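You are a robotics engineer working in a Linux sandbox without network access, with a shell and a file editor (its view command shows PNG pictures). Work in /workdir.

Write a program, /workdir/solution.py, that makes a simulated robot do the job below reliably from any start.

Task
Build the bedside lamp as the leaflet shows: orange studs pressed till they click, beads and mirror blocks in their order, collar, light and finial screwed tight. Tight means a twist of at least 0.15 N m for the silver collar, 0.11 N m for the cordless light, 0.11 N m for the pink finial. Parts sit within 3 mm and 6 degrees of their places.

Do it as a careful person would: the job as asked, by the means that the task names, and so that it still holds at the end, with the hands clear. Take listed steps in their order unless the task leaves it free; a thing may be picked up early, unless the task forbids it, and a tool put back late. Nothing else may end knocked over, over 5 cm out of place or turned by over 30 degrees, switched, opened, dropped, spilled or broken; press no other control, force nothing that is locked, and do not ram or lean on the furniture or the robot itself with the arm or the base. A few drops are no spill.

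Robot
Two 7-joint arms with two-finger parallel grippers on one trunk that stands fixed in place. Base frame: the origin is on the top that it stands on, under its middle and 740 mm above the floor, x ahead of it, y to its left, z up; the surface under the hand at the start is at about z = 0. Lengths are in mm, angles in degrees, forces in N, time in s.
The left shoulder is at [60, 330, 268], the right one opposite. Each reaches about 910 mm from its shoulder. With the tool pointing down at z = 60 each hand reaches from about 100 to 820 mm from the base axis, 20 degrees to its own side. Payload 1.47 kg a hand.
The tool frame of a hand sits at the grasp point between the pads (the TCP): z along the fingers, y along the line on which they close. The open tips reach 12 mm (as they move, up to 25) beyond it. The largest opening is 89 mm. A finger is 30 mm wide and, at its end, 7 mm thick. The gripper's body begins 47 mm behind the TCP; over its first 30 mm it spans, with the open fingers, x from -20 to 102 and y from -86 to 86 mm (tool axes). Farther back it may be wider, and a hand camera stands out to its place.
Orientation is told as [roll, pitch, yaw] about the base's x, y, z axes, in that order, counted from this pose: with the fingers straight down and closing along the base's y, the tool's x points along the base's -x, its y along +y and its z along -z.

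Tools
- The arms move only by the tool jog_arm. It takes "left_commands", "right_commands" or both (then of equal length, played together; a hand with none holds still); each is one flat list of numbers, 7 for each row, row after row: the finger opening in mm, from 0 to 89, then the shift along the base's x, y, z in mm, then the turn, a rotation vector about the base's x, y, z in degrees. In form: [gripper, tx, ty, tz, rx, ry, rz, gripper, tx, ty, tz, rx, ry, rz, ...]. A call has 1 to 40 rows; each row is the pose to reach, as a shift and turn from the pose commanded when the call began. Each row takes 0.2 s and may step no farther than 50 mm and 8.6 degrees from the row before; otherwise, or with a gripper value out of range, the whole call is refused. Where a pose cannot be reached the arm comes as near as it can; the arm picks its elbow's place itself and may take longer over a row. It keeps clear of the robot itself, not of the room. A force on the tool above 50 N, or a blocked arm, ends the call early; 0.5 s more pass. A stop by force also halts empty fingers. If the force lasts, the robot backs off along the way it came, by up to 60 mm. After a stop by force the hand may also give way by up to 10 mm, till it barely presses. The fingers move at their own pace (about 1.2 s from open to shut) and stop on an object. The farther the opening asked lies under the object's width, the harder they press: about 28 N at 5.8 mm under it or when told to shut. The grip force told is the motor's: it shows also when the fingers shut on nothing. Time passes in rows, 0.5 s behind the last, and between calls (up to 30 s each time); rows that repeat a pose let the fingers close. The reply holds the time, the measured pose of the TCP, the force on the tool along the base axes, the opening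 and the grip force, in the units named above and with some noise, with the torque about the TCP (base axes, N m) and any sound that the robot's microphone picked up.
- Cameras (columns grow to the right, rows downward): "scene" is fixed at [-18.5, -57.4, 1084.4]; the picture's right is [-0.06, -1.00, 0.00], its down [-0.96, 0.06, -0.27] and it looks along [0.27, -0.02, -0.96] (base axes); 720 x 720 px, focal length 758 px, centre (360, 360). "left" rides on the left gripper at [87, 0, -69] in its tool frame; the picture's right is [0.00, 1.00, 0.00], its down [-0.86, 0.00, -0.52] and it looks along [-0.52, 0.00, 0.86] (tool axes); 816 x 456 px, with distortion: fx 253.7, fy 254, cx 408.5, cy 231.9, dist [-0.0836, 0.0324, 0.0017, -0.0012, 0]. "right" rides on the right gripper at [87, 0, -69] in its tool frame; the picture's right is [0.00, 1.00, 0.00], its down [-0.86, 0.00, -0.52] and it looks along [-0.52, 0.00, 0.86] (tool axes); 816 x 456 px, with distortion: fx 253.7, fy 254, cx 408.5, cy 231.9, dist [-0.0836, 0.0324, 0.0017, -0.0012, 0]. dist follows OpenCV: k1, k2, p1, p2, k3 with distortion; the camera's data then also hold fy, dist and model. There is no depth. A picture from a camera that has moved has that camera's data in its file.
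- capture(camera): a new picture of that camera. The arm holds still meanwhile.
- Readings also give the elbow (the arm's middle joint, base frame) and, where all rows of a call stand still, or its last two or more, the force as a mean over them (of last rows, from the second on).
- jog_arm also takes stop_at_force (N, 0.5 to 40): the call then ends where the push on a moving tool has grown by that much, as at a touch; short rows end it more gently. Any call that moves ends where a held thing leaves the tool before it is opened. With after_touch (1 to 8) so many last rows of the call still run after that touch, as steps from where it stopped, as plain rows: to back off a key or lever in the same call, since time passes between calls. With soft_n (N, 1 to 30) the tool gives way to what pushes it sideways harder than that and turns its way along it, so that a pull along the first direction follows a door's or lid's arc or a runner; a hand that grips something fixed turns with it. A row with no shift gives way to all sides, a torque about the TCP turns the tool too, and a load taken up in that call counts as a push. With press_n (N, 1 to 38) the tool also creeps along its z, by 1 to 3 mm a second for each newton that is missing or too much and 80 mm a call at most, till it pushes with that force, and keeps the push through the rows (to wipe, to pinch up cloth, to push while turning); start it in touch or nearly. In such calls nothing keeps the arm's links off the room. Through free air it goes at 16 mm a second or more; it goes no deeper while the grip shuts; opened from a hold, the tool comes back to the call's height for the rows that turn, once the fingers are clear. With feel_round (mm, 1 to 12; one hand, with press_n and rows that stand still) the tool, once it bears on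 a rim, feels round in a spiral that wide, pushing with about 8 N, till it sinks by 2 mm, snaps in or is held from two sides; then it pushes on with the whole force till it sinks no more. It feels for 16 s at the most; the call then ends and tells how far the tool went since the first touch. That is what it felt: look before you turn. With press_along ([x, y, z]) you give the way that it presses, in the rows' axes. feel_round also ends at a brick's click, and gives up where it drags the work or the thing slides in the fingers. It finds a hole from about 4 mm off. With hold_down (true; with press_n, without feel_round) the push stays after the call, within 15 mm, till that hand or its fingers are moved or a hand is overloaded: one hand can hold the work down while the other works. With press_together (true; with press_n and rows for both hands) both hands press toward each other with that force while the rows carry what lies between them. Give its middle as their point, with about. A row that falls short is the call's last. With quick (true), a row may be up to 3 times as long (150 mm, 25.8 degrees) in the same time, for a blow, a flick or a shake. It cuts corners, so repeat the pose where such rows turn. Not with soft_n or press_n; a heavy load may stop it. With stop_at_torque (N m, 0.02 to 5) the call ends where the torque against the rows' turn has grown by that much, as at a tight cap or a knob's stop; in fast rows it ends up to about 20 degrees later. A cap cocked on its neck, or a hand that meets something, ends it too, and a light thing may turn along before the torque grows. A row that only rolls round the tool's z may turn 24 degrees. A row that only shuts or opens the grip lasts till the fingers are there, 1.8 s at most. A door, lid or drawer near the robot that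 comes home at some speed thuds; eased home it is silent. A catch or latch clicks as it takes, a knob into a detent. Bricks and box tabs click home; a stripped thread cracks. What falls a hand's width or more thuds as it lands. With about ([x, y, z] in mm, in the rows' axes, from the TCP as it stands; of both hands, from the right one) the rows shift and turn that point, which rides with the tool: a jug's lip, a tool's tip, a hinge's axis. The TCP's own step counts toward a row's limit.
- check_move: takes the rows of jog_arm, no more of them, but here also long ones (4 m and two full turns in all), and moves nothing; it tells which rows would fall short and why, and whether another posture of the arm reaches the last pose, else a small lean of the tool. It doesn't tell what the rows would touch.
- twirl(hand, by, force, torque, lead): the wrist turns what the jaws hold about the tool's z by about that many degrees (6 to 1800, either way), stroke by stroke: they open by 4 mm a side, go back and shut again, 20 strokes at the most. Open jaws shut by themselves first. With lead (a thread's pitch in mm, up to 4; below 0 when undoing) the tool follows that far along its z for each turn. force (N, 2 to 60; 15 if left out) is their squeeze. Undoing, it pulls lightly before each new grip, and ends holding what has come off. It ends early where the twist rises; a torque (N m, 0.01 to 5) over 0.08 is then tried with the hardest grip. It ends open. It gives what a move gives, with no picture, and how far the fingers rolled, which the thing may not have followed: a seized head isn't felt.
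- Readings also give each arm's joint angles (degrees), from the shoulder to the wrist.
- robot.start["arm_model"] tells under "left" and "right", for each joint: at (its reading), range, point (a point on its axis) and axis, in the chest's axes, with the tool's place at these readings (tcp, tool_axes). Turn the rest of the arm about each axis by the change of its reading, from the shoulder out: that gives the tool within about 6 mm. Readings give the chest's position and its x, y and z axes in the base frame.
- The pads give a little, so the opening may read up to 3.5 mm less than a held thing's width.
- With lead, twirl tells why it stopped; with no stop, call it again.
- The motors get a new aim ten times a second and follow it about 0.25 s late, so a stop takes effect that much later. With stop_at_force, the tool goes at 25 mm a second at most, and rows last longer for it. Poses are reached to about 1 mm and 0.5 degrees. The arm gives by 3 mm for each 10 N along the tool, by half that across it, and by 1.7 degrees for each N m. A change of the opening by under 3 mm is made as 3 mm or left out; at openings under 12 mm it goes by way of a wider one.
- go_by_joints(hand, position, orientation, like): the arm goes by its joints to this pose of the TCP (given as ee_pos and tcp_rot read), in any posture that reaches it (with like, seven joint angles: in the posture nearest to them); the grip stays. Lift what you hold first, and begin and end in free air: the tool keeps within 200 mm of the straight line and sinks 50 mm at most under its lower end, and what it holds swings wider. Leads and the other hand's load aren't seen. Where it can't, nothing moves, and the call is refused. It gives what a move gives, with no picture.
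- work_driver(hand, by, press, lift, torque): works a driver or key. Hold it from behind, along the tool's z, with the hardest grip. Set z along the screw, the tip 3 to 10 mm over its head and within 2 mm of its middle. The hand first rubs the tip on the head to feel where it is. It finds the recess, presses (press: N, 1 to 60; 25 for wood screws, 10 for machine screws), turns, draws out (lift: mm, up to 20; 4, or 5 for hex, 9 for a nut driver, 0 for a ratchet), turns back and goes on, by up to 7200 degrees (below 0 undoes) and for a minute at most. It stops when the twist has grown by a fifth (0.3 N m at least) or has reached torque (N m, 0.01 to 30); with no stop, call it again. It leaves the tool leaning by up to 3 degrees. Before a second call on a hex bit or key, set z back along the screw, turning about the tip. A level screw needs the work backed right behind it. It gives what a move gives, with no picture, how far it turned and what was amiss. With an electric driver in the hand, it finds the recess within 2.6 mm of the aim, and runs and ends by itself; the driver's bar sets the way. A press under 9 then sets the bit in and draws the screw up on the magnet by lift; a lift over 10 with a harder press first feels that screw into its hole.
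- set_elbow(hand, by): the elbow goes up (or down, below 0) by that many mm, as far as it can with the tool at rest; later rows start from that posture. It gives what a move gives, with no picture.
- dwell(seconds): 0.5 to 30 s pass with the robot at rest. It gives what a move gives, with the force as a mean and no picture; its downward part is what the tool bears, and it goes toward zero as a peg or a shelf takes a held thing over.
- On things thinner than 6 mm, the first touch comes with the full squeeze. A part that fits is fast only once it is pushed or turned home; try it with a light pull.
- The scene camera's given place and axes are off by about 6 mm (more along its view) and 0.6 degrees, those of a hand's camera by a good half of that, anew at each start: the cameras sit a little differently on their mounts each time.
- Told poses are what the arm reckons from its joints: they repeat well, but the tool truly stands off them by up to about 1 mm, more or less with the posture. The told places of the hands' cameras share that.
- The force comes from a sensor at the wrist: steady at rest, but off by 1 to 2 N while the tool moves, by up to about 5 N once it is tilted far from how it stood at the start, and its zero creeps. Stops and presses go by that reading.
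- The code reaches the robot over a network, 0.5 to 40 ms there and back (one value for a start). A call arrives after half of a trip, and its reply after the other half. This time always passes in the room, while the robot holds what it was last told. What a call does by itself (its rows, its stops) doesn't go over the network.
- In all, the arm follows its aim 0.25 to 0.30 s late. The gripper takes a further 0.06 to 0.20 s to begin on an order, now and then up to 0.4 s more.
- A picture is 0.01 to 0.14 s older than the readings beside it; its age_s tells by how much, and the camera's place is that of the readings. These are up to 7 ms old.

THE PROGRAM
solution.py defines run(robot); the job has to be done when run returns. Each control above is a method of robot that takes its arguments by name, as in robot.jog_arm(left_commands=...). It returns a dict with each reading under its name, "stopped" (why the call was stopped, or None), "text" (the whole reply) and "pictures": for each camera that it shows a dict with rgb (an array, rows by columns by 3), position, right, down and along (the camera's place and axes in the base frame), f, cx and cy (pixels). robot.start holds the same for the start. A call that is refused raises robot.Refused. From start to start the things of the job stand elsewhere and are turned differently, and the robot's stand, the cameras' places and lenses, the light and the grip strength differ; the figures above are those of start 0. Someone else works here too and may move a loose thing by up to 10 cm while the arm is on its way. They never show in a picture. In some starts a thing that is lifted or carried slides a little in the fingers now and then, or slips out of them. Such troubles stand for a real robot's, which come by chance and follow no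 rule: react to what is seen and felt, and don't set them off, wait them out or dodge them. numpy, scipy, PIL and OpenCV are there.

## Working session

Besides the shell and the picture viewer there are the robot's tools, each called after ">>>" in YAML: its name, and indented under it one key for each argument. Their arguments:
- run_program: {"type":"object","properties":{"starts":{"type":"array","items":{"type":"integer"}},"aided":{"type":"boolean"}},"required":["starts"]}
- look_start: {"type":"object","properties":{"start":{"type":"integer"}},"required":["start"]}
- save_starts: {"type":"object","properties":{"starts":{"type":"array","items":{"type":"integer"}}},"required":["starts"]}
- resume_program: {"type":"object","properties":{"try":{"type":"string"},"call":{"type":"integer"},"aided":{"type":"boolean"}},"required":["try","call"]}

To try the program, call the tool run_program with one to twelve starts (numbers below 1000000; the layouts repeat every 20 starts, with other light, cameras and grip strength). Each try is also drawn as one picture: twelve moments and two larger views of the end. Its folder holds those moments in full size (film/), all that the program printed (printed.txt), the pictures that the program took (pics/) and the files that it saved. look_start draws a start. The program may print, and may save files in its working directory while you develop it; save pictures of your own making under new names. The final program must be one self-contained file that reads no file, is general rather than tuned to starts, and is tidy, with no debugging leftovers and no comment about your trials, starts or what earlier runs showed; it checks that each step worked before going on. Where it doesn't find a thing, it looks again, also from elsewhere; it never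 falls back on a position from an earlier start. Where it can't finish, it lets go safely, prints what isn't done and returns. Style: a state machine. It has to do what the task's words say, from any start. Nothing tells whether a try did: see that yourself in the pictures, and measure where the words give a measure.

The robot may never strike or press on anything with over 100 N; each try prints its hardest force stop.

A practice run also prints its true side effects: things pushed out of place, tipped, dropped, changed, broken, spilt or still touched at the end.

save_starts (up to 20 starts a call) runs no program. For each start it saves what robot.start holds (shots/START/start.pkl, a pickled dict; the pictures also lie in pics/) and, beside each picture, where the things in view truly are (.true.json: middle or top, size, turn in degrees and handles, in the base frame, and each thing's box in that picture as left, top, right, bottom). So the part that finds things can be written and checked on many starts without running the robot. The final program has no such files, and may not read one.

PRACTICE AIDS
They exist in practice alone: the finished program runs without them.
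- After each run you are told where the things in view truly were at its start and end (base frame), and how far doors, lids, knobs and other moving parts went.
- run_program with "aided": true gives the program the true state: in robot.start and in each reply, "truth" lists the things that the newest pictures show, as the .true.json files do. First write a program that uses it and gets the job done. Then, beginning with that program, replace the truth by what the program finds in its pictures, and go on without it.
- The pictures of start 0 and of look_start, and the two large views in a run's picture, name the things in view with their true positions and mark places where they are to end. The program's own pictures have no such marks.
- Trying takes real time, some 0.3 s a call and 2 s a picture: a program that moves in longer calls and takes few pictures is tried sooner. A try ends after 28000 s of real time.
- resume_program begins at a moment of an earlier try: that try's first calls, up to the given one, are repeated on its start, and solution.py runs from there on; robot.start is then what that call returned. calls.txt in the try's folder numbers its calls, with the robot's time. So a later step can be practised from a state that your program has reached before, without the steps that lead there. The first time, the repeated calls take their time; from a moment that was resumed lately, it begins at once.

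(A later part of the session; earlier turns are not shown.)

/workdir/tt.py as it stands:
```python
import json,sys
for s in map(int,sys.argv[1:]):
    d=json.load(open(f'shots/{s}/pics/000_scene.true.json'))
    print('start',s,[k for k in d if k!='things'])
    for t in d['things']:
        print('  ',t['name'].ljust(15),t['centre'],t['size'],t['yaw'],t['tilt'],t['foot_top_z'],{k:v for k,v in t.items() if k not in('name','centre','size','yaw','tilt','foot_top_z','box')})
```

View /tmp/m0.png

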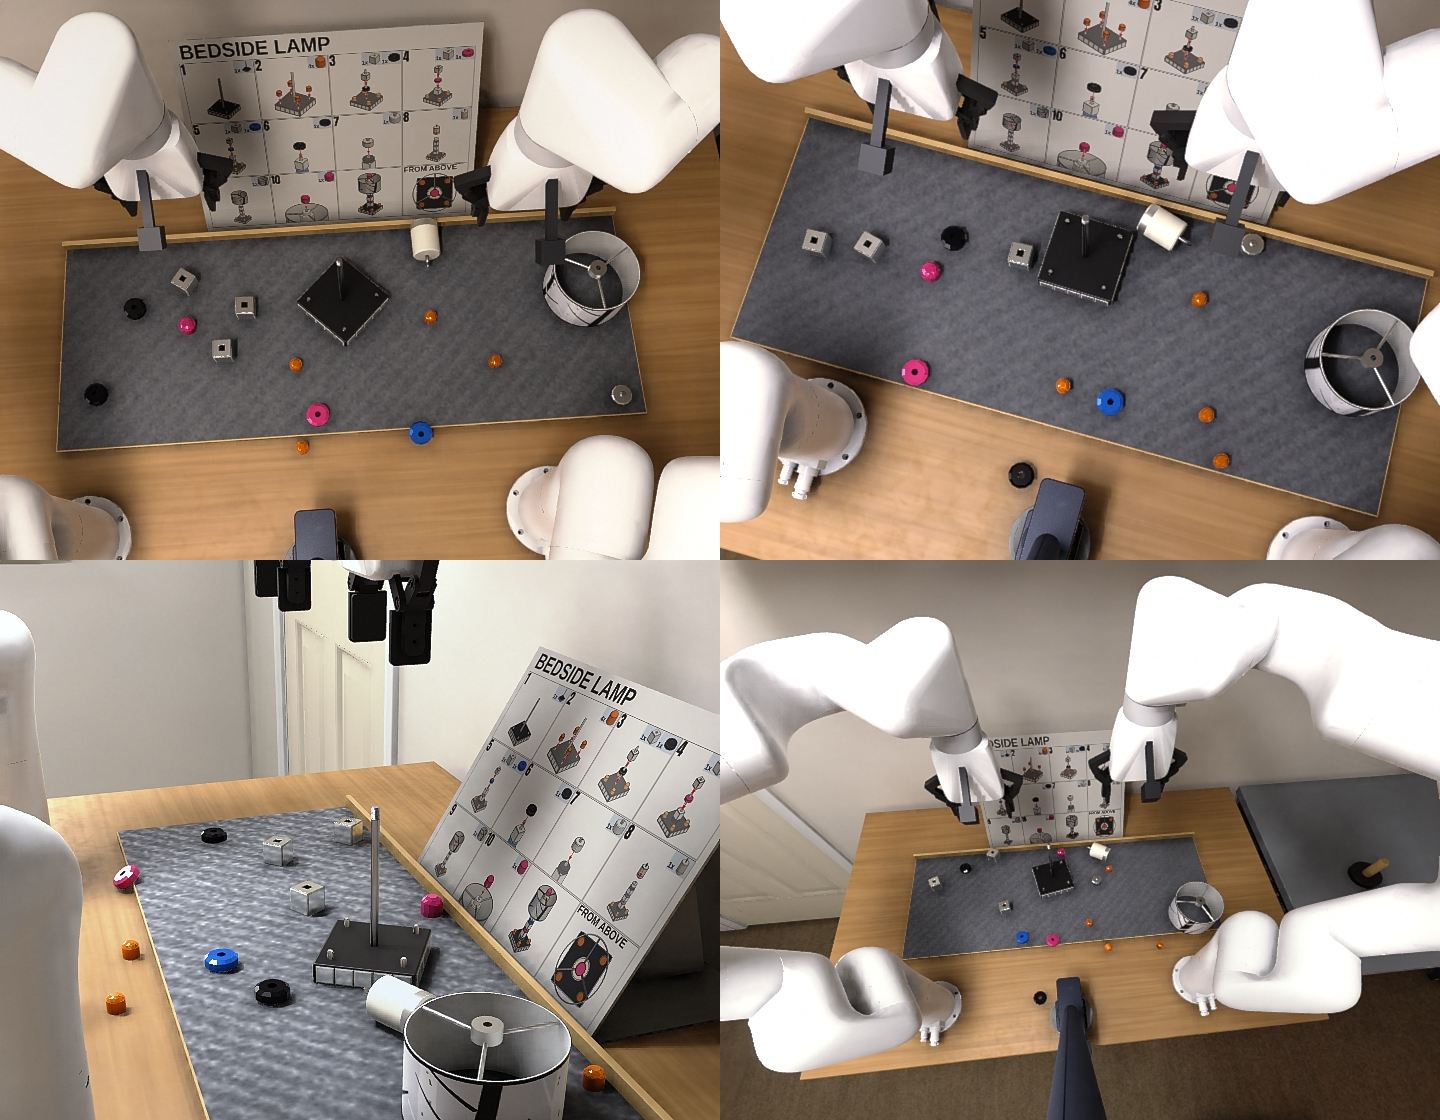

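View /tmp/m1.png

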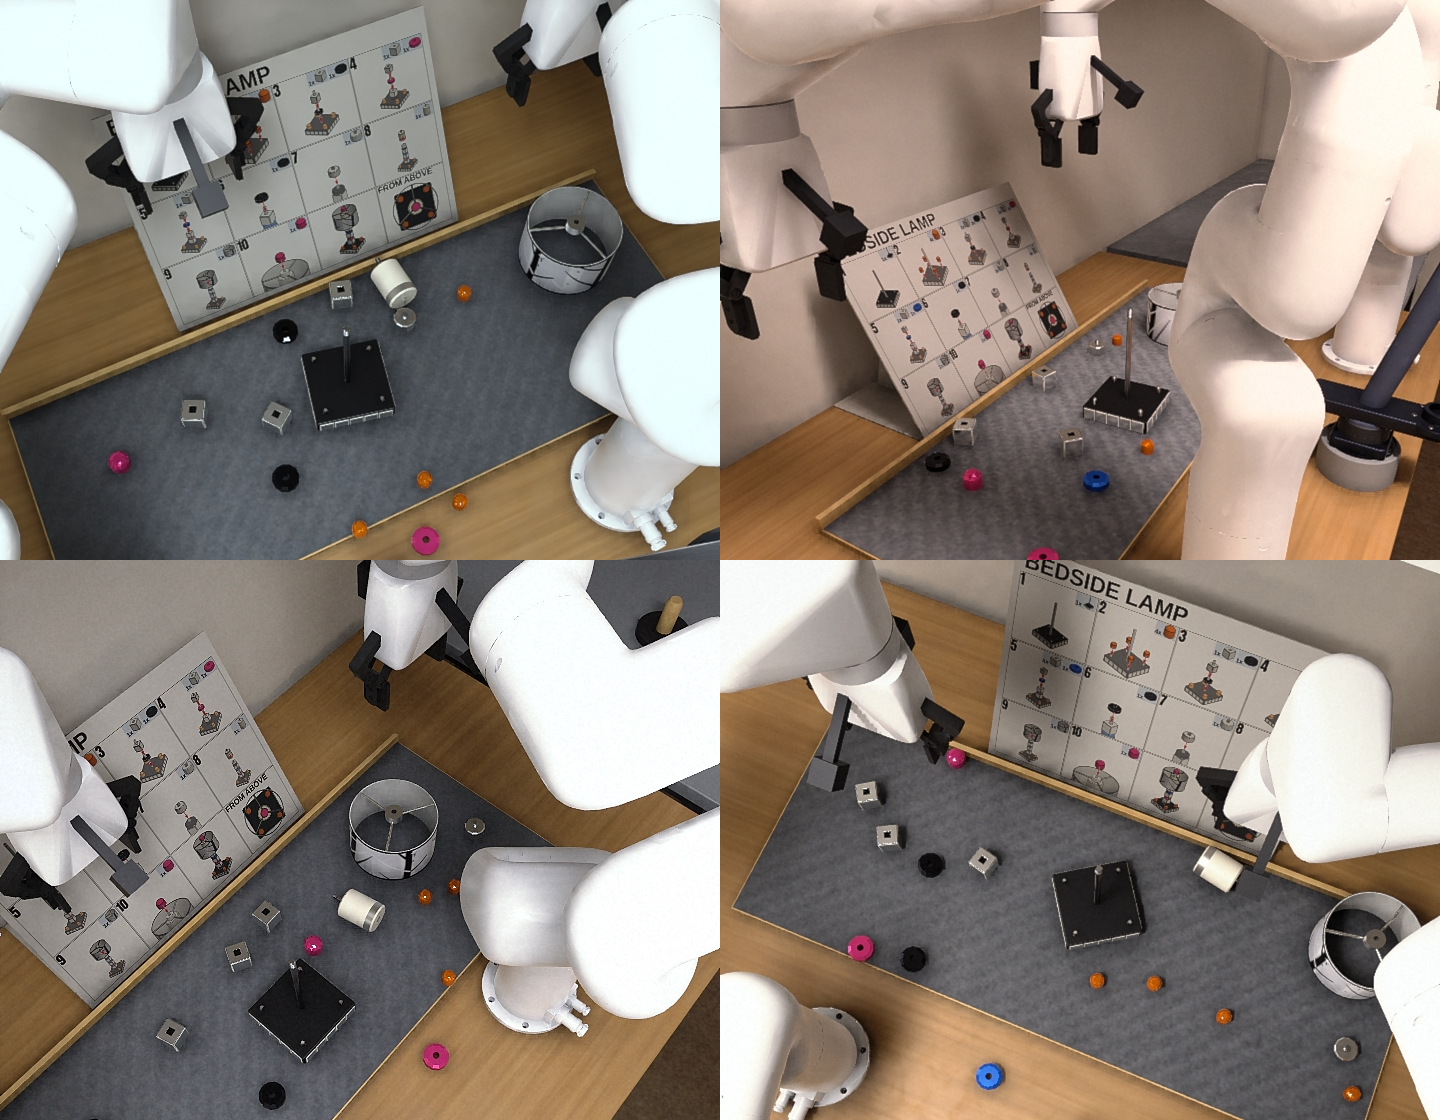

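View /tmp/m2.png

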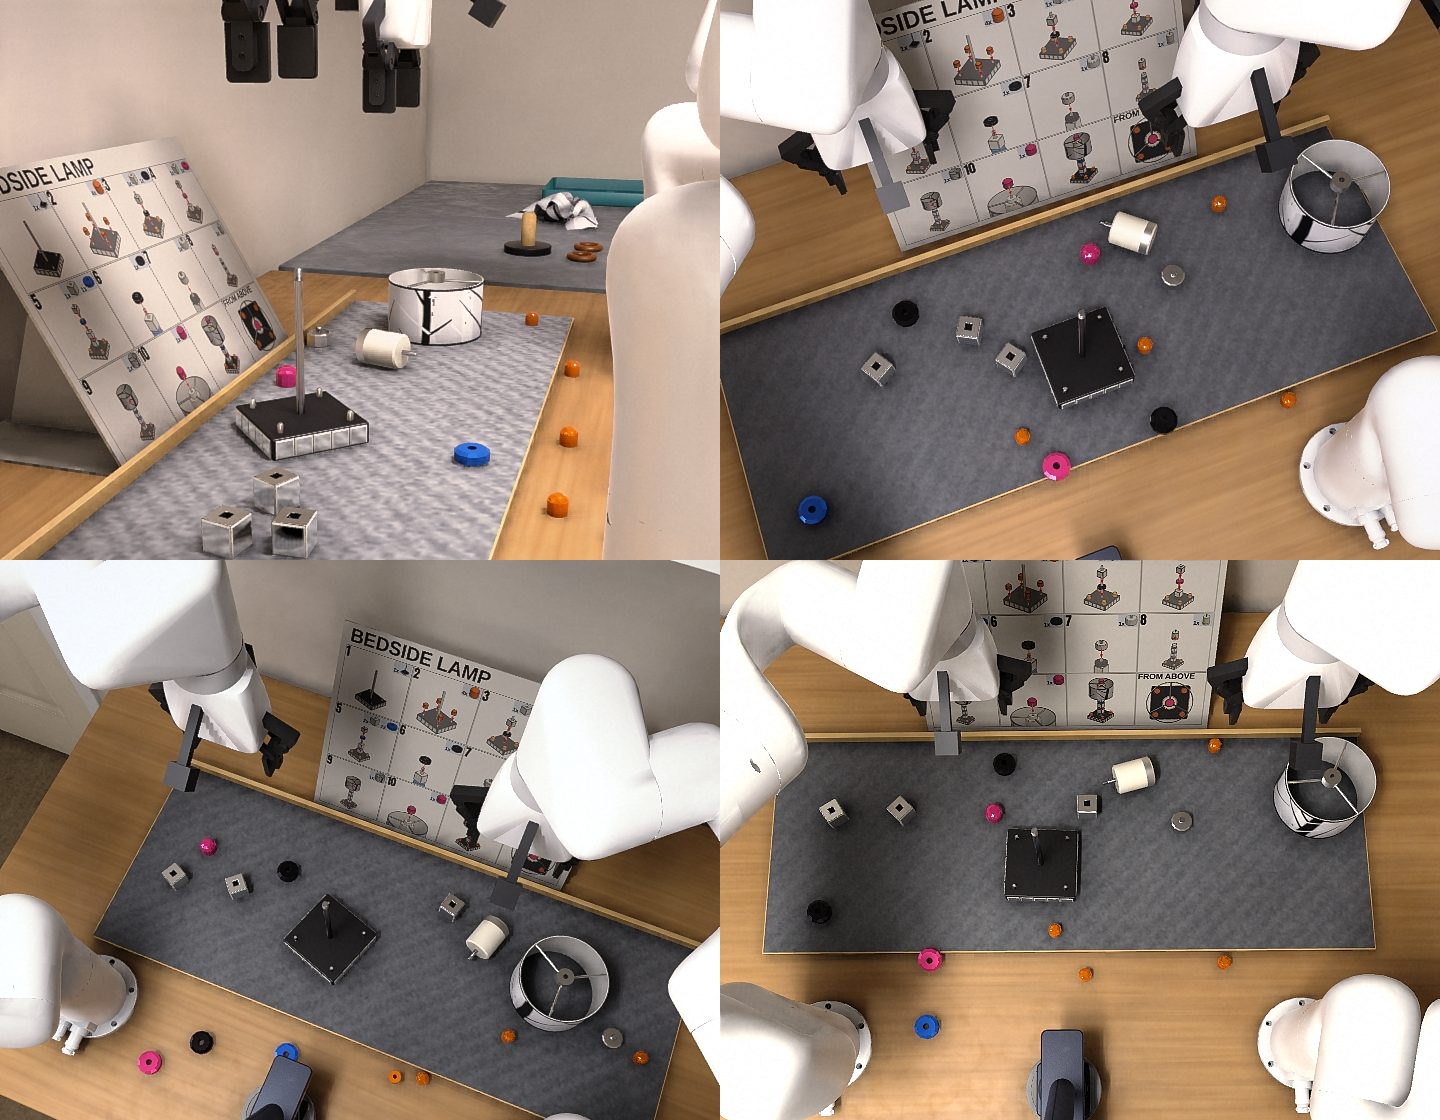

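View /tmp/m3.png

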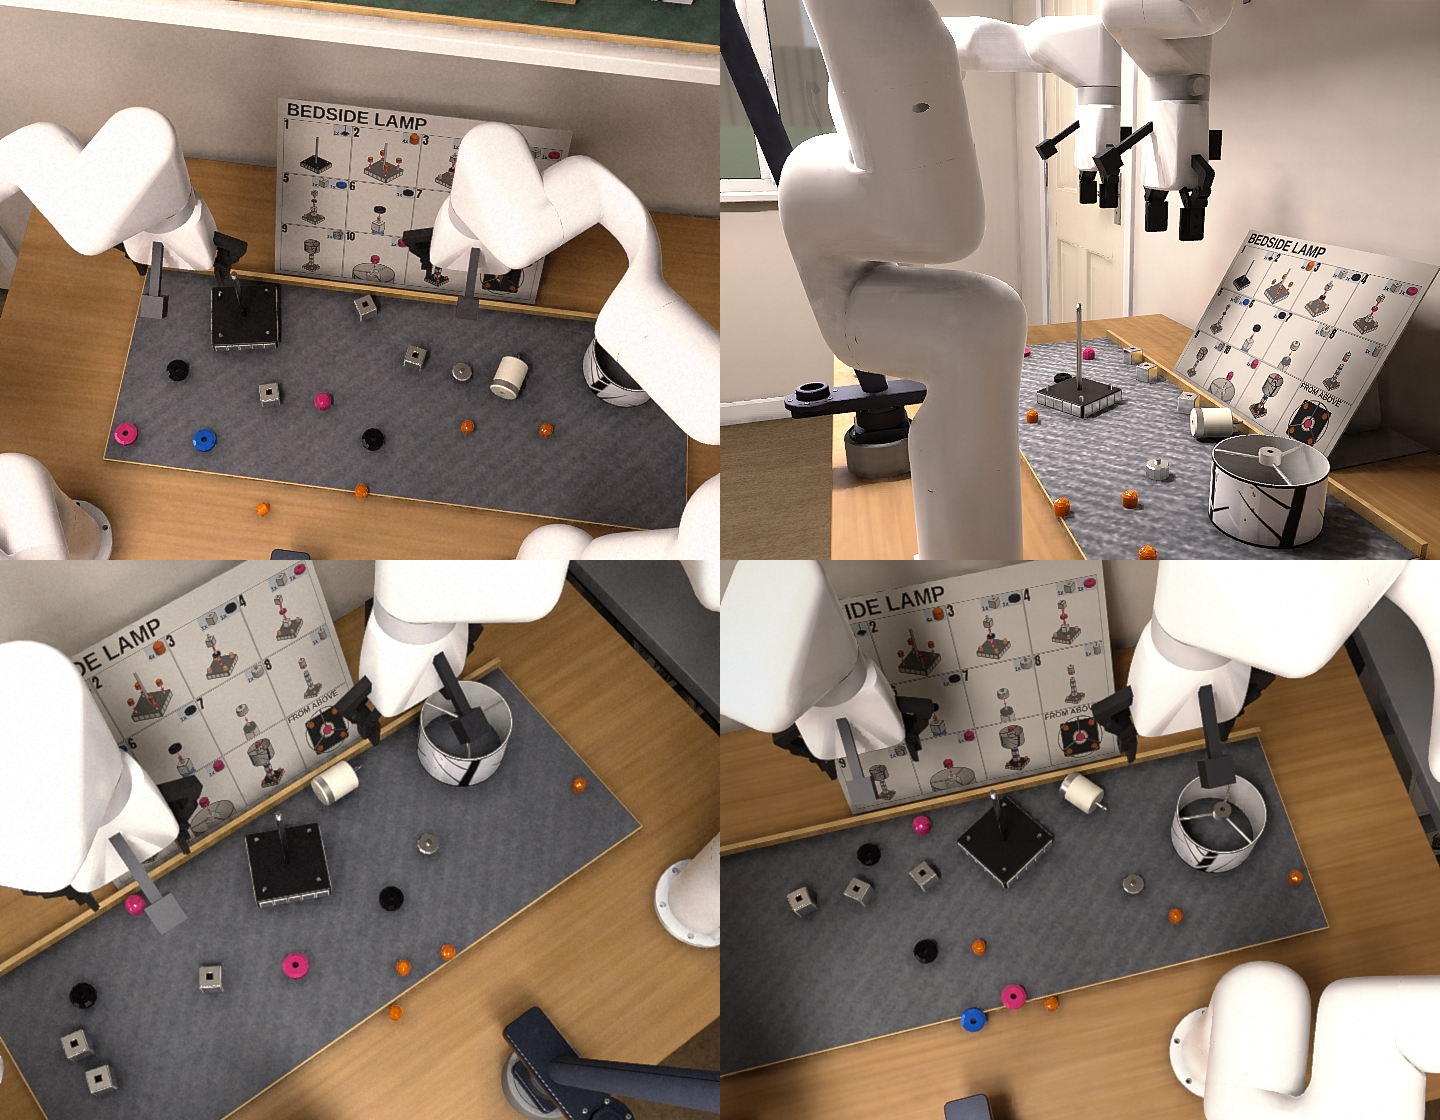

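View /tmp/m4.png

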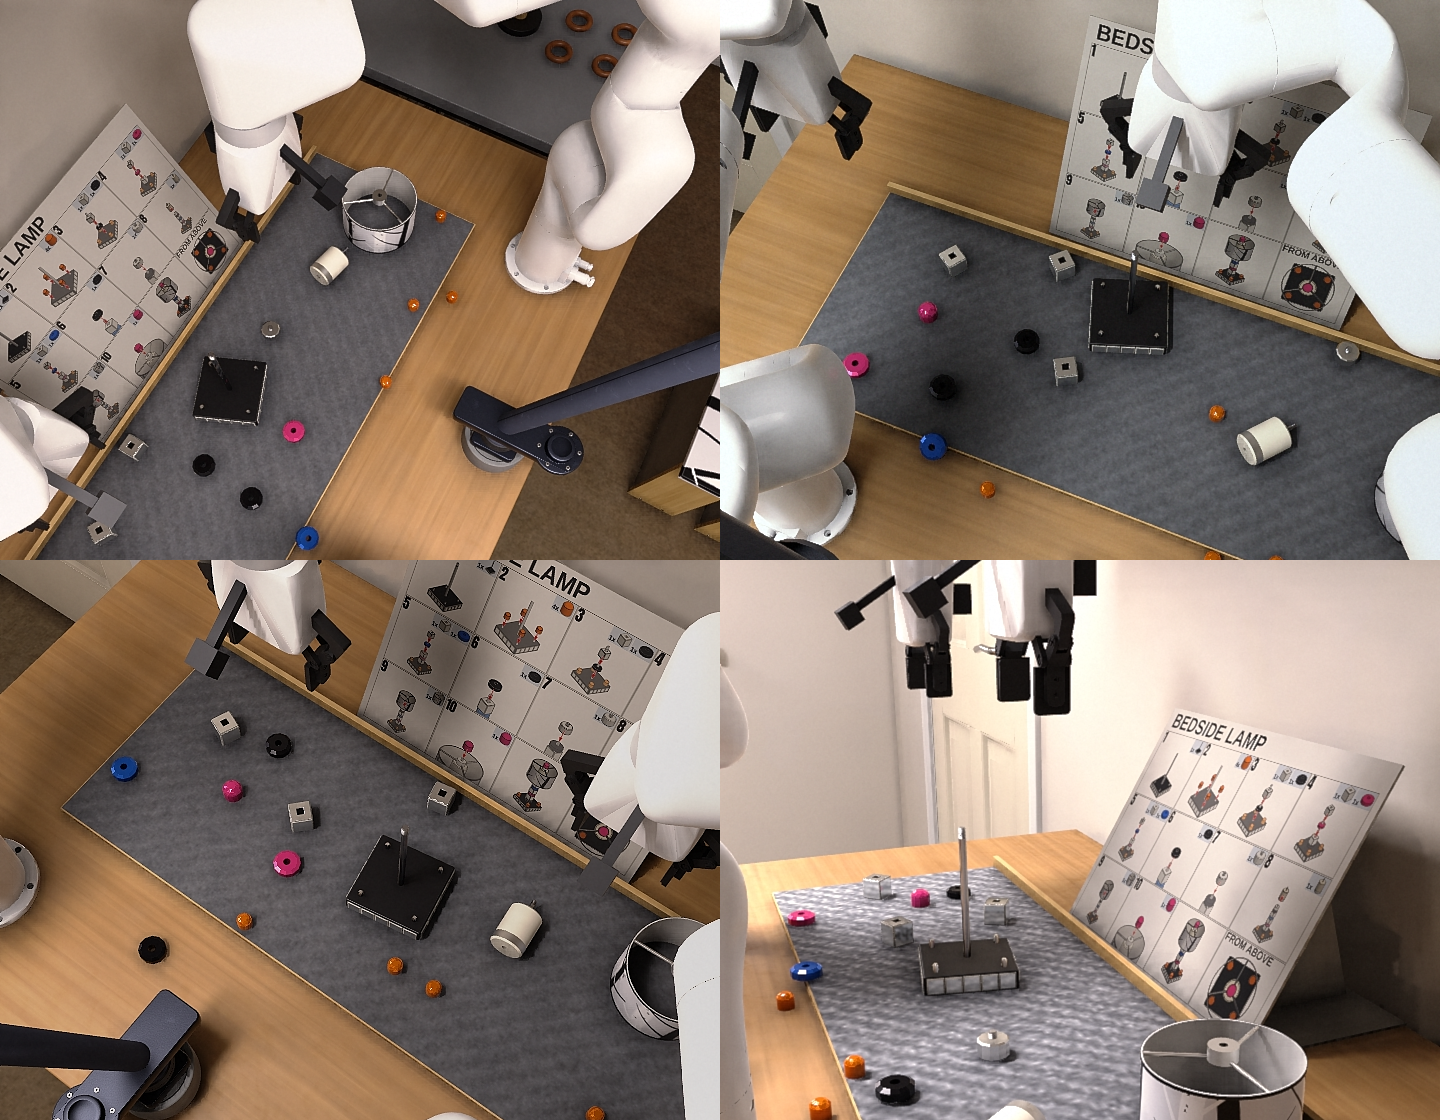

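```bash
cd /workdir; python3 - <<'E'
import json,pickle
ab={'lamp base':'BASE','black bead':'k','mirror block':'M','pink bead':'p','blue bead':'b','lamp shade':'SH','orange gem stud':'o','silver collar':'C','cordless light':'L','pink finial':'F','leaflet':'LF'}
for s in range(20):
    d=json.load(open(f'/workdir/shots/{s}/pics/000_scene.true.json'))
    st=pickle.load(open(f'shots/{s}/start.pkl','rb'))
    print(s,' '.join(f"{ab[t['name']]}({t['centre'][0]:.0f},{t['centre'][1]:.0f}"+(f";{t['yaw']:.0f}" if ab[t['name']] in('BASE','L','LF') else '')+")" for t in d['things']))
    print('     L',st['left_ee_pos'],'R',st['right_ee_pos'],'cam',st['scene']['position'],st['scene']['f'],st['left']['f'],st['right']['f'], st['left']['dist'][:2], st['left']['cx'],st['left']['cy'])
E
```

```text
0 BASE(392,-53;-45) k(271,321) M(439,188) p(218,-6) M(324,130) b(183,-154) M(390,95) k(403,266) SH(391,-424) o(282,-274) o(173,20) o(296,23) o(358,-184) C(217,-451) L(472,-186;170) F(369,185)Traceback (most recent call last):
  File "<stdin>", line 7, in <module>
KeyError: 'scene'
```

>>> look_start:
  start: 18

```text
time: 0.0
left_ee_pos: [381.1, 87.6, 309.5]
left_tcp_rot: [0.0, 0.1, 0.0]
left_contact_force: [0.0, 0.0, 0.0]
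left_moment: [0.0, 0.0, 0.0]
left_grip_width: 88.8
left_grasp_force: 0.1
left_joint angles: [48.1, -15.1, -9.7, 118.9, -2.6, 76.0, -140.6]
left_elbow: [49.0, 355.1, 564.0]
right_ee_pos: [415.6, -299.2, 285.6]
right_tcp_rot: [0.0, 0.1, 0.0]
right_contact_force: [0.0, 0.0, 0.0]
right_moment: [0.0, 0.0, 0.0]
right_grip_width: 88.8
right_grasp_force: 0.1
right_joint angles: [64.8, -37.6, -46.3, 128.9, -26.5, 80.3, -150.0]
right_elbow: [31.0, -482.1, 522.0]
chest position: [0.2, -0.1, 267.9]
chest axes: [[1.0, 0.0004, 0.0], [-0.0004, 1.0, 0.0], [0.0, 0.0, 1.0]]
pictures: runs/002_start18/pics/000_scene.png, runs/002_start18/pics/000_right.png, runs/002_start18/pics/000_left.png
```

```bash
cd /workdir; python3 - <<'E'
import json,pickle
ab={'lamp base':'BASE','black bead':'k','mirror block':'M','pink bead':'p','blue bead':'b','lamp shade':'SH','orange gem stud':'o','silver collar':'C','cordless light':'L','pink finial':'F','leaflet':'LF'}
for s in range(20):
    d=json.load(open(f'/workdir/shots/{s}/pics/000_scene.true.json'))
    st=pickle.load(open(f'shots/{s}/start.pkl','rb')); P=st['pictures']
    print(s,' '.join(f"{ab[t['name']]}({t['centre'][0]:.0f},{t['centre'][1]:.0f}"+(f";{t['yaw']:.0f}" if ab[t['name']] in('BASE','L','LF') else '')+")" for t in d['things']))
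    print('     cam',P['scene']['position'],P['scene']['f'],P['left']['f'],P['right']['f'], P['left']['cx'],P['left']['cy'], st['arm_model']['left']['point'][0])
E
```

```text
0 BASE(392,-53;-45) k(271,321) M(439,188) p(218,-6) M(324,130) b(183,-154) M(390,95) k(403,266) SH(391,-424) o(282,-274) o(173,20) o(296,23) o(358,-184) C(217,-451) L(472,-186;170) F(369,185)
     cam [ -18.5  -57.4 1084.4] 757.9 253.7 253.7 408.5 231.9 [60.0, 330.0, 0.0]
1 BASE(366,56;-92) k(70,59) M(290,403) p(160,227) M(304,334) b(190,-26) M(345,138) k(347,233) SH(317,-318) o(207,-149) o(155,-181) o(194,38) o(352,-103) C(442,-152) L(428,-40;-106) F(294,248)
     cam [  45.2  -28.9 1095.4] 843.2 253.7 253.7 408.5 231.9 [60.0, 330.0, 0.0]
2 BASE(395,-30;149) k(283,-61) M(370,259) p(184,260) M(474,298) b(250,15) M(367,114) k(308,355) SH(395,-285) o(168,82) o(142,-22) o(267,-309) o(497,-280) C(365,-384) L(376,-139;119) F(495,62)
     cam [ 103.4 -851.8  486.6] 989.1 253.7 253.7 408.5 231.9 [60.0, 330.0, 0.0]
3 BASE(393,17;12) k(55,74) M(407,354) p(201,31) M(493,190) b(218,112) M(310,156) k(458,275) SH(242,-359) o(161,-256) o(241,-71) o(168,-116) o(412,-152) C(375,-110) L(472,-124;70) F(485,-14)
     cam [-96.   -6.8 781.7] 305.1 253.7 253.7 408.5 231.9 [60.0, 330.0, 0.0]
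4 BASE(317,-78;167) k(238,43) M(362,113) p(98,-77) M(312,22) b(92,127) M(438,-125) k(423,-37) SH(369,-432) o(122,-137) o(142,-11) o(163,-109) o(372,-277) C(370,-186) L(429,-193;7) F(344,219)
     cam [ -99.8  107.7 1047.1] 885.8 253.7 253.7 408.5 231.9 [60.0, 330.0, 0.0]
5 BASE(323,43;-175) M(469,47) p(254,369) M(339,174) b(273,220) M(480,228) k(473,294) SH(361,-241) o(249,121) o(174,-182) o(195,-137) o(439,-142) C(454,-96) L(334,-359;128) F(408,301) LF(627,45;-90)
     cam [-67.  822.4 562.1] 676.2 253.7 253.7 408.5 231.9 [60.0, 330.0, 0.0]
6 BASE(265,-105;-90) k(217,2) M(367,30) p(95,-174) M(381,-104) b(87,-14) M(395,-173) k(351,179) SH(345,-385) o(229,-383) o(250,-343) o(149,-267) o(172,-453) C(267,-480) L(309,-261;14) F(318,-184)
     cam [-44.3 113.  990. ] 772.4 253.7 253.7 408.5 231.9 [60.0, 330.0, 0.0]
7 BASE(378,78;-56) k(219,272) M(357,371) p(206,341) M(402,424) b(119,120) M(373,239) k(345,306) SH(450,-261) o(284,39) o(309,-31) o(303,-129) o(273,-311) C(322,-285) L(481,-63;-101) F(500,338)
     cam [  84.4  -21.3 1114.8] 846.9 253.7 253.7 408.5 231.9 [60.0, 330.0, 0.0]
8 BASE(409,-20;44) k(93,90) M(374,133) p(266,284) M(335,195) b(237,-6) M(384,209) k(337,253) SH(362,-406) o(152,57) o(173,-311) o(157,-96) o(243,-483) C(491,-308) L(382,-249;161) F(475,-153)
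     cam [ 95.6 795.3 373.2] 964.1 253.7 253.7 408.5 231.9 [60.0, 330.0, 0.0]
9 BASE(310,-77;-90) k(200,-141) M(385,165) p(193,1) M(393,43) b(246,289) M(338,7) k(447,112) SH(390,-452) o(242,27) o(298,-156) o(171,-297) o(447,-322) C(371,-224) L(448,-190;49) F(440,-137)
     cam [ -20.9   42.7 1083.9] 899.4 253.7 253.7 408.5 231.9 [60.0, 330.0, 0.0]
10 BASE(269,36;-109) k(56,152) M(384,-117) p(2,209) M(272,298) b(86,29) M(293,202) k(348,141) SH(321,-299) o(230,-260) o(128,-166) o(115,-129) o(271,-446) C(282,-399) L(348,-180;160) F(339,275)
     cam [ -19.1 -135.  1084.2] 736.2 253.7 253.7 408.5 231.9 [60.0, 330.0, 0.0]
11 BASE(314,32;88) k(249,349) M(394,334) p(180,189) M(397,236) b(86,192) M(401,-34) k(471,88) SH(416,-370) o(173,-225) o(219,13) o(157,-29) o(497,-224) C(377,-170) L(444,-92;118) F(394,102)
     cam [ 3.0000e-01 -3.2600e+01  1.0967e+03] 785.0 253.7 253.7 408.5 231.9 [60.0, 330.0, 0.0]
12 BASE(440,137;11) k(270,-87) M(406,-135) p(229,281) M(317,77) b(235,163) M(480,-49) k(340,225) SH(436,-457) o(146,59) o(189,-80) o(308,-226) o(319,-344) C(393,-209) L(399,-284;0) F(319,-4)
     cam [-158.3 -117.2 1440.2] 989.1 253.7 253.7 408.5 231.9 [60.0, 330.0, 0.0]
13 BASE(315,91;119) k(193,395) M(483,253) p(291,368) M(465,152) b(205,273) M(464,-6) k(320,193) SH(395,-311) o(182,-224) o(221,42) o(262,-236) o(234,-344) C(324,-181) L(459,-101;-18) F(411,306)
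     cam [ -15.3 -850.4  408.8] 650.2 253.7 253.7 408.5 231.9 [60.0, 330.0, 0.0]
14 BASE(423,99;156) k(304,13) M(370,451) p(300,170) M(315,448) b(236,466) M(346,269) k(425,415) SH(436,-206) o(176,99) o(217,57) o(200,-3) o(289,-304) C(337,-73) L(484,-30;-88) F(493,297)
     cam [  14.9  275.1 1053.4] 829.0 253.7 253.7 408.5 231.9 [60.0, 330.0, 0.0]
15 BASE(428,-118;123) k(293,26) M(401,102) p(199,-80) M(406,183) b(183,-19) M(402,7) k(459,81) SH(370,-420) o(280,-48) o(179,-128) o(258,-329) o(272,-514) C(317,-282) L(466,-251;-150) F(485,-3)
     cam [ -30.7 -119.5 1013.5] 726.2 253.7 253.7 408.5 231.9 [60.0, 330.0, 0.0]
16 BASE(398,130;113) k(281,258) M(478,279) p(278,139) M(384,448) b(179,268) M(445,403) k(371,250) SH(342,-260) o(165,-192) o(191,-1) o(214,-143) o(250,-320) C(397,11) L(367,-143;-111) F(315,443)
     cam [  55.1  330.8 1033.7] 674.4 253.7 253.7 408.5 231.9 [60.0, 330.0, 0.0]
17 BASE(438,51;109) k(254,236) M(331,97) p(240,354) M(475,162) b(178,212) M(427,302) k(354,162) SH(335,-373) o(154,128) o(195,-224) o(175,-154) o(350,-101) C(493,-231) L(338,-172;-31) F(345,301)
     cam [-102.7 -100.3 1050.4] 888.0 253.7 253.7 408.5 231.9 [60.0, 330.0, 0.0]
18 BASE(354,-92;9) k(114,105) M(358,65) p(298,41) M(404,225) b(281,296) M(484,-64) k(427,156) SH(433,-418) o(206,35) o(271,-199) o(267,-146) o(255,-429) C(138,-445) L(395,-238;3) F(338,161)
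     cam [ -48.2 -333.8 1061. ] 936.3 253.7 253.7 408.5 231.9 [60.0, 330.0, 0.0]
19 BASE(357,93;-101) k(226,-133) M(322,403) p(212,334) M(440,243) b(193,156) M(308,220) k(423,358) SH(443,-297) o(201,-84) o(164,-128) o(164,105) o(309,-344) C(325,-95) L(272,-273;-142) F(367,344)
     cam [  84.4 -852.9  427.8] 962.3 253.7 253.7 408.5 231.9 [60.0, 330.0, 0.0]
```

View /workdir/runs/002_start18/pics/000_scene.png

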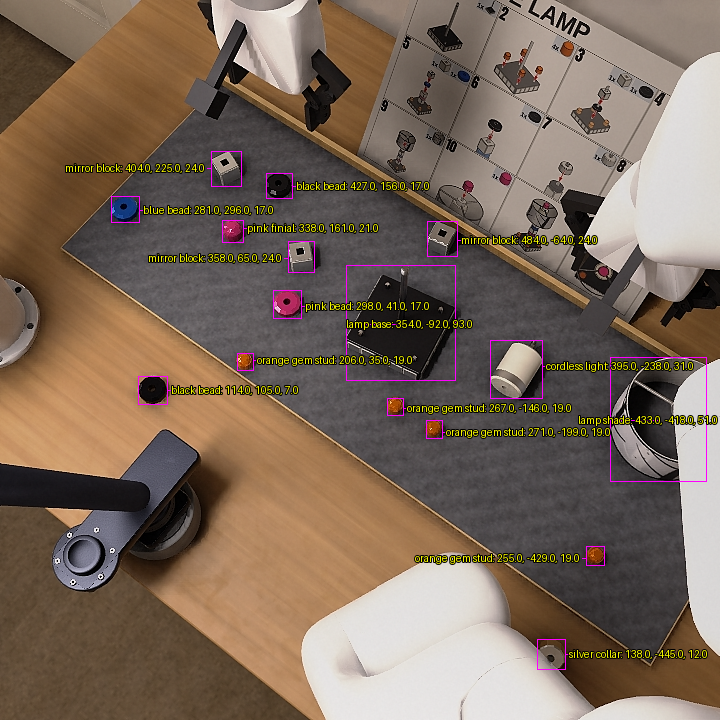

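```bash
cd /workdir
cat > hx.py <<'E'
import numpy as np, pickle
from scipy.spatial.transform import Rotation as Ro
R0=np.diag([-1.,1,-1])
def rot(r=0,p=0,y=0): return Ro.from_euler('xyz',[r,p,y],degrees=True).as_matrix()@R0
class H:
    def __init__(s,robot):
        s.r=robot; s.last=robot.start; s.g={'left':89,'right':89}; s.truth=robot.start.get('truth')
    def pose(s,h): return np.array(s.last[h+'_ee_pos'],float),rot(*s.last[h+'_tcp_rot'])
    def call(s,name,**k):
        r=getattr(s.r,name)(**k)
        if 'left_ee_pos' in r: s.last=r
        if r.get('truth'): s.truth=r['truth']
        return r
    def show(s,h,tag=''):
        l=s.last
        print(tag,'t',l['time'],h,l[h+'_ee_pos'],l[h+'_tcp_rot'],'F',l[h+'_contact_force'],'M',l[h+'_moment'],'g',l[h+'_grip_width'],l[h+'_grasp_force'],'stop',l['stopped'])
    def extra(s):
        print('   |',' | '.join(x for x in s.last['text'].split('\n') if not x.startswith(('left_','right_','chest','time'))))
    def go(s,h,p=None,R=None,g=None,step=40,hold=0,**k):
        p0,Rc=s.pose(h)
        p=p0 if p is None else np.array(p,float); R=Rc if R is None else R
        if g is not None: s.g[h]=g
        d=p-p0; w=Ro.from_matrix(R@Rc.T).as_rotvec(degrees=True)
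        n=int(max(1,np.ceil(np.linalg.norm(d)/step),np.ceil(np.linalg.norm(w)/8)))
        rows=[]
        for i in list(range(1,n+1))+[n]*hold: rows+=[s.g[h],*(d*i/n),*(w*i/n)]
        return s.call('jog_arm',**{h+'_commands':[float(x) for x in rows]},**k)
    def rel(s,h,d,**k): return s.go(h,s.pose(h)[0]+np.array(d),**k)
    def grip(s,h,g,n=1,**k):
        s.g[h]=g
        return s.call('jog_arm',**{h+'_commands':[g,0,0,0,0,0,0]*n},**k)
    def cap(s,c): return s.call('capture',camera=c)
    def th(s,name): return [t for t in s.truth if t['name']==name]
E
cat > solution.py <<'E'
import sys,os,time
def run(robot):
    print(os.getcwd(), os.listdir('.'), __file__ if '__file__' in globals() else None)
    print([a for a in dir(robot) if not a.startswith('_')])
    print(robot.start.keys()); print(robot.start['truth'])
    r=robot.jog_arm(right_commands=[89,0,0,-20,0,0,0])
    print(r.keys(), r['pictures'].keys()); print(r['text'])
    r=robot.capture(camera='right'); print(r.keys(), r['pictures'].keys()); print(r['text']); print({k:v for k,v in r['pictures']['right'].items() if k!='rgb'})
    r=robot.check_move(right_commands=[89,0,0,0,0,0,60,89,0,0,0,0,0,120,89,0,0,0,0,0,180]); print(r)
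    r=robot.check_move(right_commands=[89,0,0,0,0,0,-60,89,0,0,0,0,0,-120,89,0,0,0,0,0,-180]); print(r)
    r=robot.check_move(left_commands=[89,0,0,0,0,0,60,89,0,0,0,0,0,120,89,0,0,0,0,0,180]); print(r['text'])
    r=robot.check_move(left_commands=[89,0,0,0,0,0,-60,89,0,0,0,0,0,-120,89,0,0,0,0,0,-180]); print(r['text'])
E
```

```text
(no output)
```

>>> run_program:
  starts: [0]
  aided: true

```text
start 0: the program ran to its end; ended at 1 s after 6 calls; force stops 0; side effects: none; picture: runs/003_start0/film.png
truly, at the start (base frame, mm): lamp base middle [392.0, -53.0, 93.0], turned -45.0 degrees; black bead middle [271.0, 321.0, 17.0], turned -154.0 degrees; mirror block middle [439.0, 188.0, 24.0], turned -124.0 degrees; pink bead middle [218.0, -6.0, 17.0], turned 21.0 degrees; mirror block middle [324.0, 130.0, 24.0], turned 0.0 degrees; blue bead middle [183.0, -154.0, 13.0], turned -90.0 degrees; mirror block middle [390.0, 95.0, 24.0], turned 177.0 degrees; black bead middle [403.0, 266.0, 17.0], turned -40.0 degrees; lamp shade middle [391.0, -424.0, 51.0], turned -146.0 degrees; orange gem stud middle [282.0, -274.0, 19.0], turned 90.0 degrees; orange gem stud middle [173.0, 20.0, 9.0], turned 35.0 degrees; orange gem stud middle [296.0, 23.0, 19.0], turned -5.0 degrees; orange gem stud middle [358.0, -184.0, 19.0], turned -32.0 degrees; silver collar middle [217.0, -451.0, 22.0], turned 150.0 degrees; cordless light middle [472.0, -186.0, 31.0], turned 170.0 degrees; pink finial middle [369.0, 185.0, 21.0], turned -119.0 degrees
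truly, at the end (base frame, mm): lamp base middle [392.0, -53.0, 93.0], turned -45.0 degrees; black bead middle [271.0, 321.0, 17.0], turned -154.0 degrees; mirror block middle [439.0, 188.0, 24.0], turned -124.0 degrees; pink bead middle [218.0, -6.0, 17.0], turned 21.0 degrees; mirror block middle [324.0, 130.0, 24.0], turned 0.0 degrees; blue bead middle [183.0, -154.0, 13.0], turned -90.0 degrees; mirror block middle [390.0, 95.0, 24.0], turned 177.0 degrees; black bead middle [403.0, 266.0, 17.0], turned -40.0 degrees; lamp shade middle [391.0, -424.0, 51.0], turned -146.0 degrees; orange gem stud middle [282.0, -274.0, 19.0], turned 90.0 degrees; orange gem stud middle [173.0, 20.0, 9.0], turned 35.0 degrees; orange gem stud middle [296.0, 23.0, 19.0], turned -5.0 degrees; orange gem stud middle [358.0, -184.0, 19.0], turned -32.0 degrees; silver collar middle [217.0, -451.0, 22.0], turned 150.0 degrees; cordless light middle [472.0, -186.0, 31.0], turned 170.0 degrees; pink finial middle [369.0, 185.0, 21.0], turned -119.0 degrees
ery row is in reach', 'every row is in reach': '', 'truth': [{'name': 'lamp base', 'centre': [392.0, -53.0, 93.0], 'size': [100.0, 100.0, 167.0], 'yaw': -45.0, 'tilt': 0, 'foot_top_z': [10.0, 177.0]}, {'name': 'black bead', 'centre': [271.0, 321.0, 17.0], 'size': [33.0, 33.0, 13.0], 'yaw': -154.0, 'tilt': 0, 'foot_top_z': [10.0, 23.0]}, {'name': 'mirror block', 'centre': [439.0, 188.0, 24.0], 'size': [28.0, 28.0, 28.0], 'yaw': -124.0, 'tilt': 0, 'foot_top_z': [10.0, 38.0]}, {'name': 'pink bead', 'centre': [218.0, -6.0, 17.0], 'size': [33.0, 33.0, 13.0], 'yaw': 21.0, 'tilt': 0, 'foot_top_z': [10.0, 23.0]}, {'name': 'mirror block', 'centre': [324.0, 130.0, 24.0], 'size': [28.0, 28.0, 28.0], 'yaw': 0.0, 'tilt': 0, 'foot_top_z': [10.0, 38.0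]}, {'name': 'blue bead', 'centre': [183.0, -154.0, 13.0], 'size': [33.0, 33.0, 13.0], 'yaw': -90.0, 'tilt': 28, 'foot_top_z': [0.0, 27.0]}, {'name': 'mirror block', 'centre': [390.0, 95.0, 24.0], 'size': [28.0, 28.0, 28.0], 'yaw': 177.0, 'tilt': 0, 'foot_top_z': [10.0, 38.0]}, {'name': 'black bead', 'centre': [403.0, 266.0, 17.0], 'size': [33.0, 33.0, 13.0], 'yaw': -40.0, 'tilt': 0, 'foot_top_z': [10.0, 23.0]}, {'name': 'lamp shade', 'centre': [391.0, -424.0, 51.0], 'size': [124.0, 124.0, 82.0], 'yaw': -146.0, 'tilt': 0, 'foot_top_z': [10.0, 92.0]}, {'name': 'orange gem stud', 'centre': [282.0, -274.0, 19.0], 'size': [18.0, 18.0, 18.0], 'yaw': 90.0, 'tilt': 0, 'foot_top_z': [10.0, 28.0]}, {'name': 'orange gem stud', 'centre': [173.0, 20.0, 9.0], 'size': [18.0, 18.0, 18.0], 'yaw': 35.0, 'tilt': 0, 'foot_top_z': [0.0, 18.0]}, {'name': 'orange gem stud', 'centre': [296.0, 23.0, 19.0], 'size': [18.0, 18.0, 18.0], 'yaw': -5.0, 'tilt': 0, 'foot_top_z': [10.0, 28.0]}, {'name': 'orange gem stud', 'centre': [358.0, -184.0, 19.0], 'size': [18.0, 18.0, 18.0], 'yaw': -32.0, 'tilt': 0, 'foot_top_z': [10.0, 28.0]}, {'name': 'silver collar', 'centre': [217.0, -451.0, 22.0], 'size': [29.0, 29.0, 24.0], 'yaw': 150.0, 'tilt': 0, 'foot_top_z': [10.0, 34.0]}, {'name': 'cordless light', 'centre': [472.0, -186.0, 31.0], 'size': [42.0, 42.0, 73.0], 'yaw': 170.0, 'tilt': 90, 'foot_top_z': [10.0, 52.0]}, {'name': 'pink finial', 'centre': [369.0, 185.0, 21.0], 'size': [24.0, 24.0, 22.0], 'yaw': -119.0, 'tilt': 0, 'foot_top_z': [10.0, 32.0]}], 'pictures': {}}
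every row is in reach
left hand would fall short: row 2, 3 (row 2: joint 7 at its end (1 is at the shoulder); short by 1.0 mm and 37.0 degrees; another posture of the arm reaches the last pose)
```

```bash
cd /workdir; ls -R runs/003_start0 | head -30; cut -c1-900 runs/003_start0/printed.txt | grep -v "^left_\|^right_"; cat runs/003_start0/calls.txt
```

```text
runs/003_start0:
calls.txt
film
film.png
pics
printed.txt
solution.py

runs/003_start0/film:
00_0s.png
01_0s.png
02_0s.png
03_0s.png
04_0s.png
05_0s.png
06_1s.png
07_1s.png
08_1s.png
09_1s.png
10_1s.png
11_1s.png

runs/003_start0/pics:
000_left.json
000_left.png
000_right.json
000_right.png
000_scene.json
000_scene.png
002_right.json
/workdir/runs/003_start0 ['.link', 'solution.py', 'printed.txt', 'pics'] solution.py
['Refused', 'start']
dict_keys(['stopped', 'text', 'time', 'left_ee_pos', 'left_tcp_rot', 'left_contact_force', 'left_moment', 'left_grip_width', 'left_grasp_force', 'left_joint angles', 'left_elbow', 'right_ee_pos', 'right_tcp_rot', 'right_contact_force', 'right_moment', 'right_grip_width', 'right_grasp_force', 'right_joint angles', 'right_elbow', 'chest position', 'chest axes', 'truth', 'pictures', 'arm_model'])
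[{'name': 'lamp base', 'centre': [392.0, -53.0, 93.0], 'size': [100.0, 100.0, 167.0], 'yaw': -45.0, 'tilt': 0, 'foot_top_z': [10.0, 177.0]}, {'name': 'black bead', 'centre': [271.0, 321.0, 17.0], 'size': [33.0, 33.0, 13.0], 'yaw': -154.0, 'tilt': 0, 'foot_top_z': [10.0, 23.0]}, {'name': 'mirror block', 'centre': [439.0, 188.0, 24.0], 'size': [28.0, 28.0, 28.0], 'yaw': -124.0, 'tilt': 0, 'foot_top_z': [10.0, 38.0]}, {'name': 'pink bead', 'centre': [218.0, -6.0, 17.0], 'size': [33.0, 33.0, 13.0], 'yaw': 21.0, 'tilt': 0, 'foot_top_z': [10.0, 23.0]}, {'name': 'mirror block', 'centre': [324.0, 130.0, 24.0], 'size': [28.0, 28.0, 28.0], 'yaw': 0.0, 'tilt': 0, 'foot_top_z': [10.0, 38.0]}, {'name': 'blue bead', 'centre': [183.0, -154.0, 13.0], 'size': [33.0, 33.0, 13.0], 'yaw': -90.0, 'tilt': 28, 'foot_top_z': [0.0, 27.0]}, {'name': 'mirror block', 'centre': [390.0, 95.0, 24.0], 'size': [28.0, 28
dict_keys(['stopped', 'text', 'time', 'left_ee_pos', 'left_tcp_rot', 'left_contact_force', 'left_moment', 'left_grip_width', 'left_grasp_force', 'left_joint angles', 'left_elbow', 'right_ee_pos', 'right_tcp_rot', 'right_contact_force', 'right_moment', 'right_grip_width', 'right_grasp_force', 'right_joint angles', 'right_elbow', "right joints allow a turn about the tool's z of", 'chest position', 'chest axes', 'truth', 'pictures']) dict_keys([])
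time: 0.8
right joints allow a turn about the tool's z of: [360.0, -90.0]
chest position: [0.0, 0.1, 267.8]
chest axes: [[1.0, 0.0, 0.0], [0.0, 1.0, 0.0], [0.0, 0.0, 1.0]]
dict_keys(['stopped', 'text', 'taken', 'truth', 'pictures']) dict_keys(['right'])
taken
{'position': array([ 290.2, -268.2,  369.3]), 'right': array([-6.4e-03,  1.0e+00, -5.0e-04]), 'down': array([0.8558, 0.0057, 0.5173]), 'along': array([ 0.5173,  0.003 , -0.8558]), 'f': 253.7, 'cx': 408.5, 'cy': 231.9, 'fy': 254.0, 'dist': array([-0.0836,  0.0324,  0.0017, -0.0012,  0.    ]), 'model': 'radial', 'age_s': 0.045}
{'stopped': None, 'text': "right hand would fall short: row 2, 3 (row 2: the arm would meet the robot's body; short by 0.0 mm and 30.0 degrees; another posture of the arm reaches the last pose)", 'right hand would fall short': "row 2, 3 (row 2: the arm would meet the robot's body; short by 0.0 mm and 30.0 degrees; another posture of the arm reaches the last pose)", 'truth': [{'name': 'lamp base', 'centre': [392.0, -53.0, 93.0], 'size': [100.0, 100.0, 167.0], 'yaw': -45.0, 'tilt': 0, 'foot_top_z': [10.0, 177.0]}, {'name': 'black bead', 'centre': [271.0, 321.0, 17.0], 'size': [33.0, 33.0, 13.0], 'yaw': -154.0, 'tilt': 0, 'foot_top_z': [10.0, 23.0]}, {'name': 'mirror block', 'centre': [439.0, 188.0, 24.0], 'size': [28.0, 28.0, 28.0], 'yaw': -124.0, 'tilt': 0, 'foot_top_z': [10.0, 38.0]}, {'name': 'pink bead', 'centre': [218.0, -6.0, 17.0], 'size': [33.0, 33.0, 13.0], 'yaw': 21.0, 'tilt': 0,
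{'stopped': None, 'text': 'every row is in reach', 'every row is in reach': '', 'truth': [{'name': 'lamp base', 'centre': [392.0, -53.0, 93.0], 'size': [100.0, 100.0, 167.0], 'yaw': -45.0, 'tilt': 0, 'foot_top_z': [10.0, 177.0]}, {'name': 'black bead', 'centre': [271.0, 321.0, 17.0], 'size': [33.0, 33.0, 13.0], 'yaw': -154.0, 'tilt': 0, 'foot_top_z': [10.0, 23.0]}, {'name': 'mirror block', 'centre': [439.0, 188.0, 24.0], 'size': [28.0, 28.0, 28.0], 'yaw': -124.0, 'tilt': 0, 'foot_top_z': [10.0, 38.0]}, {'name': 'pink bead', 'centre': [218.0, -6.0, 17.0], 'size': [33.0, 33.0, 13.0], 'yaw': 21.0, 'tilt': 0, 'foot_top_z': [10.0, 23.0]}, {'name': 'mirror block', 'centre': [324.0, 130.0, 24.0], 'size': [28.0, 28.0, 28.0], 'yaw': 0.0, 'tilt': 0, 'foot_top_z': [10.0, 38.0]}, {'name': 'blue bead', 'centre': [183.0, -154.0, 13.0], 'size': [33.0, 33.0, 13.0], 'yaw': -90.0, 'tilt': 28, 'foot_top_z'
every row is in reach
left hand would fall short: row 2, 3 (row 2: joint 7 at its end (1 is at the shoulder); short by 1.0 mm and 37.0 degrees; another posture of the arm reaches the last pose)
1 0.8 s jog_arm
2 0.8 s capture
3 0.8 s check_move
4 0.8 s check_move
5 0.8 s check_move
6 0.9 s check_move
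```

```bash
cd /workdir; cat > solution.py <<'E'
import sys; sys.path.insert(0,'/workdir')
from hx import *
def run(robot):
    h=H(robot)
    R=rot()
    def look(hand,p,R=R):
        h.go(hand,[p[0],p[1],max(p[2],230)],R); h.go(hand,p,R,hold=1); h.cap(hand); h.show(hand); h.go(hand,[p[0],p[1],max(p[2],230)],R)
    h.go('left',[380,300,280])
    look('right',[282+20,-274,50])
    look('right',[217+20,-451,55])
    look('right',[391,-424,120])
    look('right',[472,-186,80])
    look('right',[218+20,-6,50])
    look('right',[392,-53,200])
    look('right',[392-60,-53,80],rot(0,0,0))
    h.go('right',[380,-300,280])
    look('left',[324+10,130,60])
    look('left',[369+20,185,60])
    look('left',[271+20,321,50])
E
```

```text
(no output)
```

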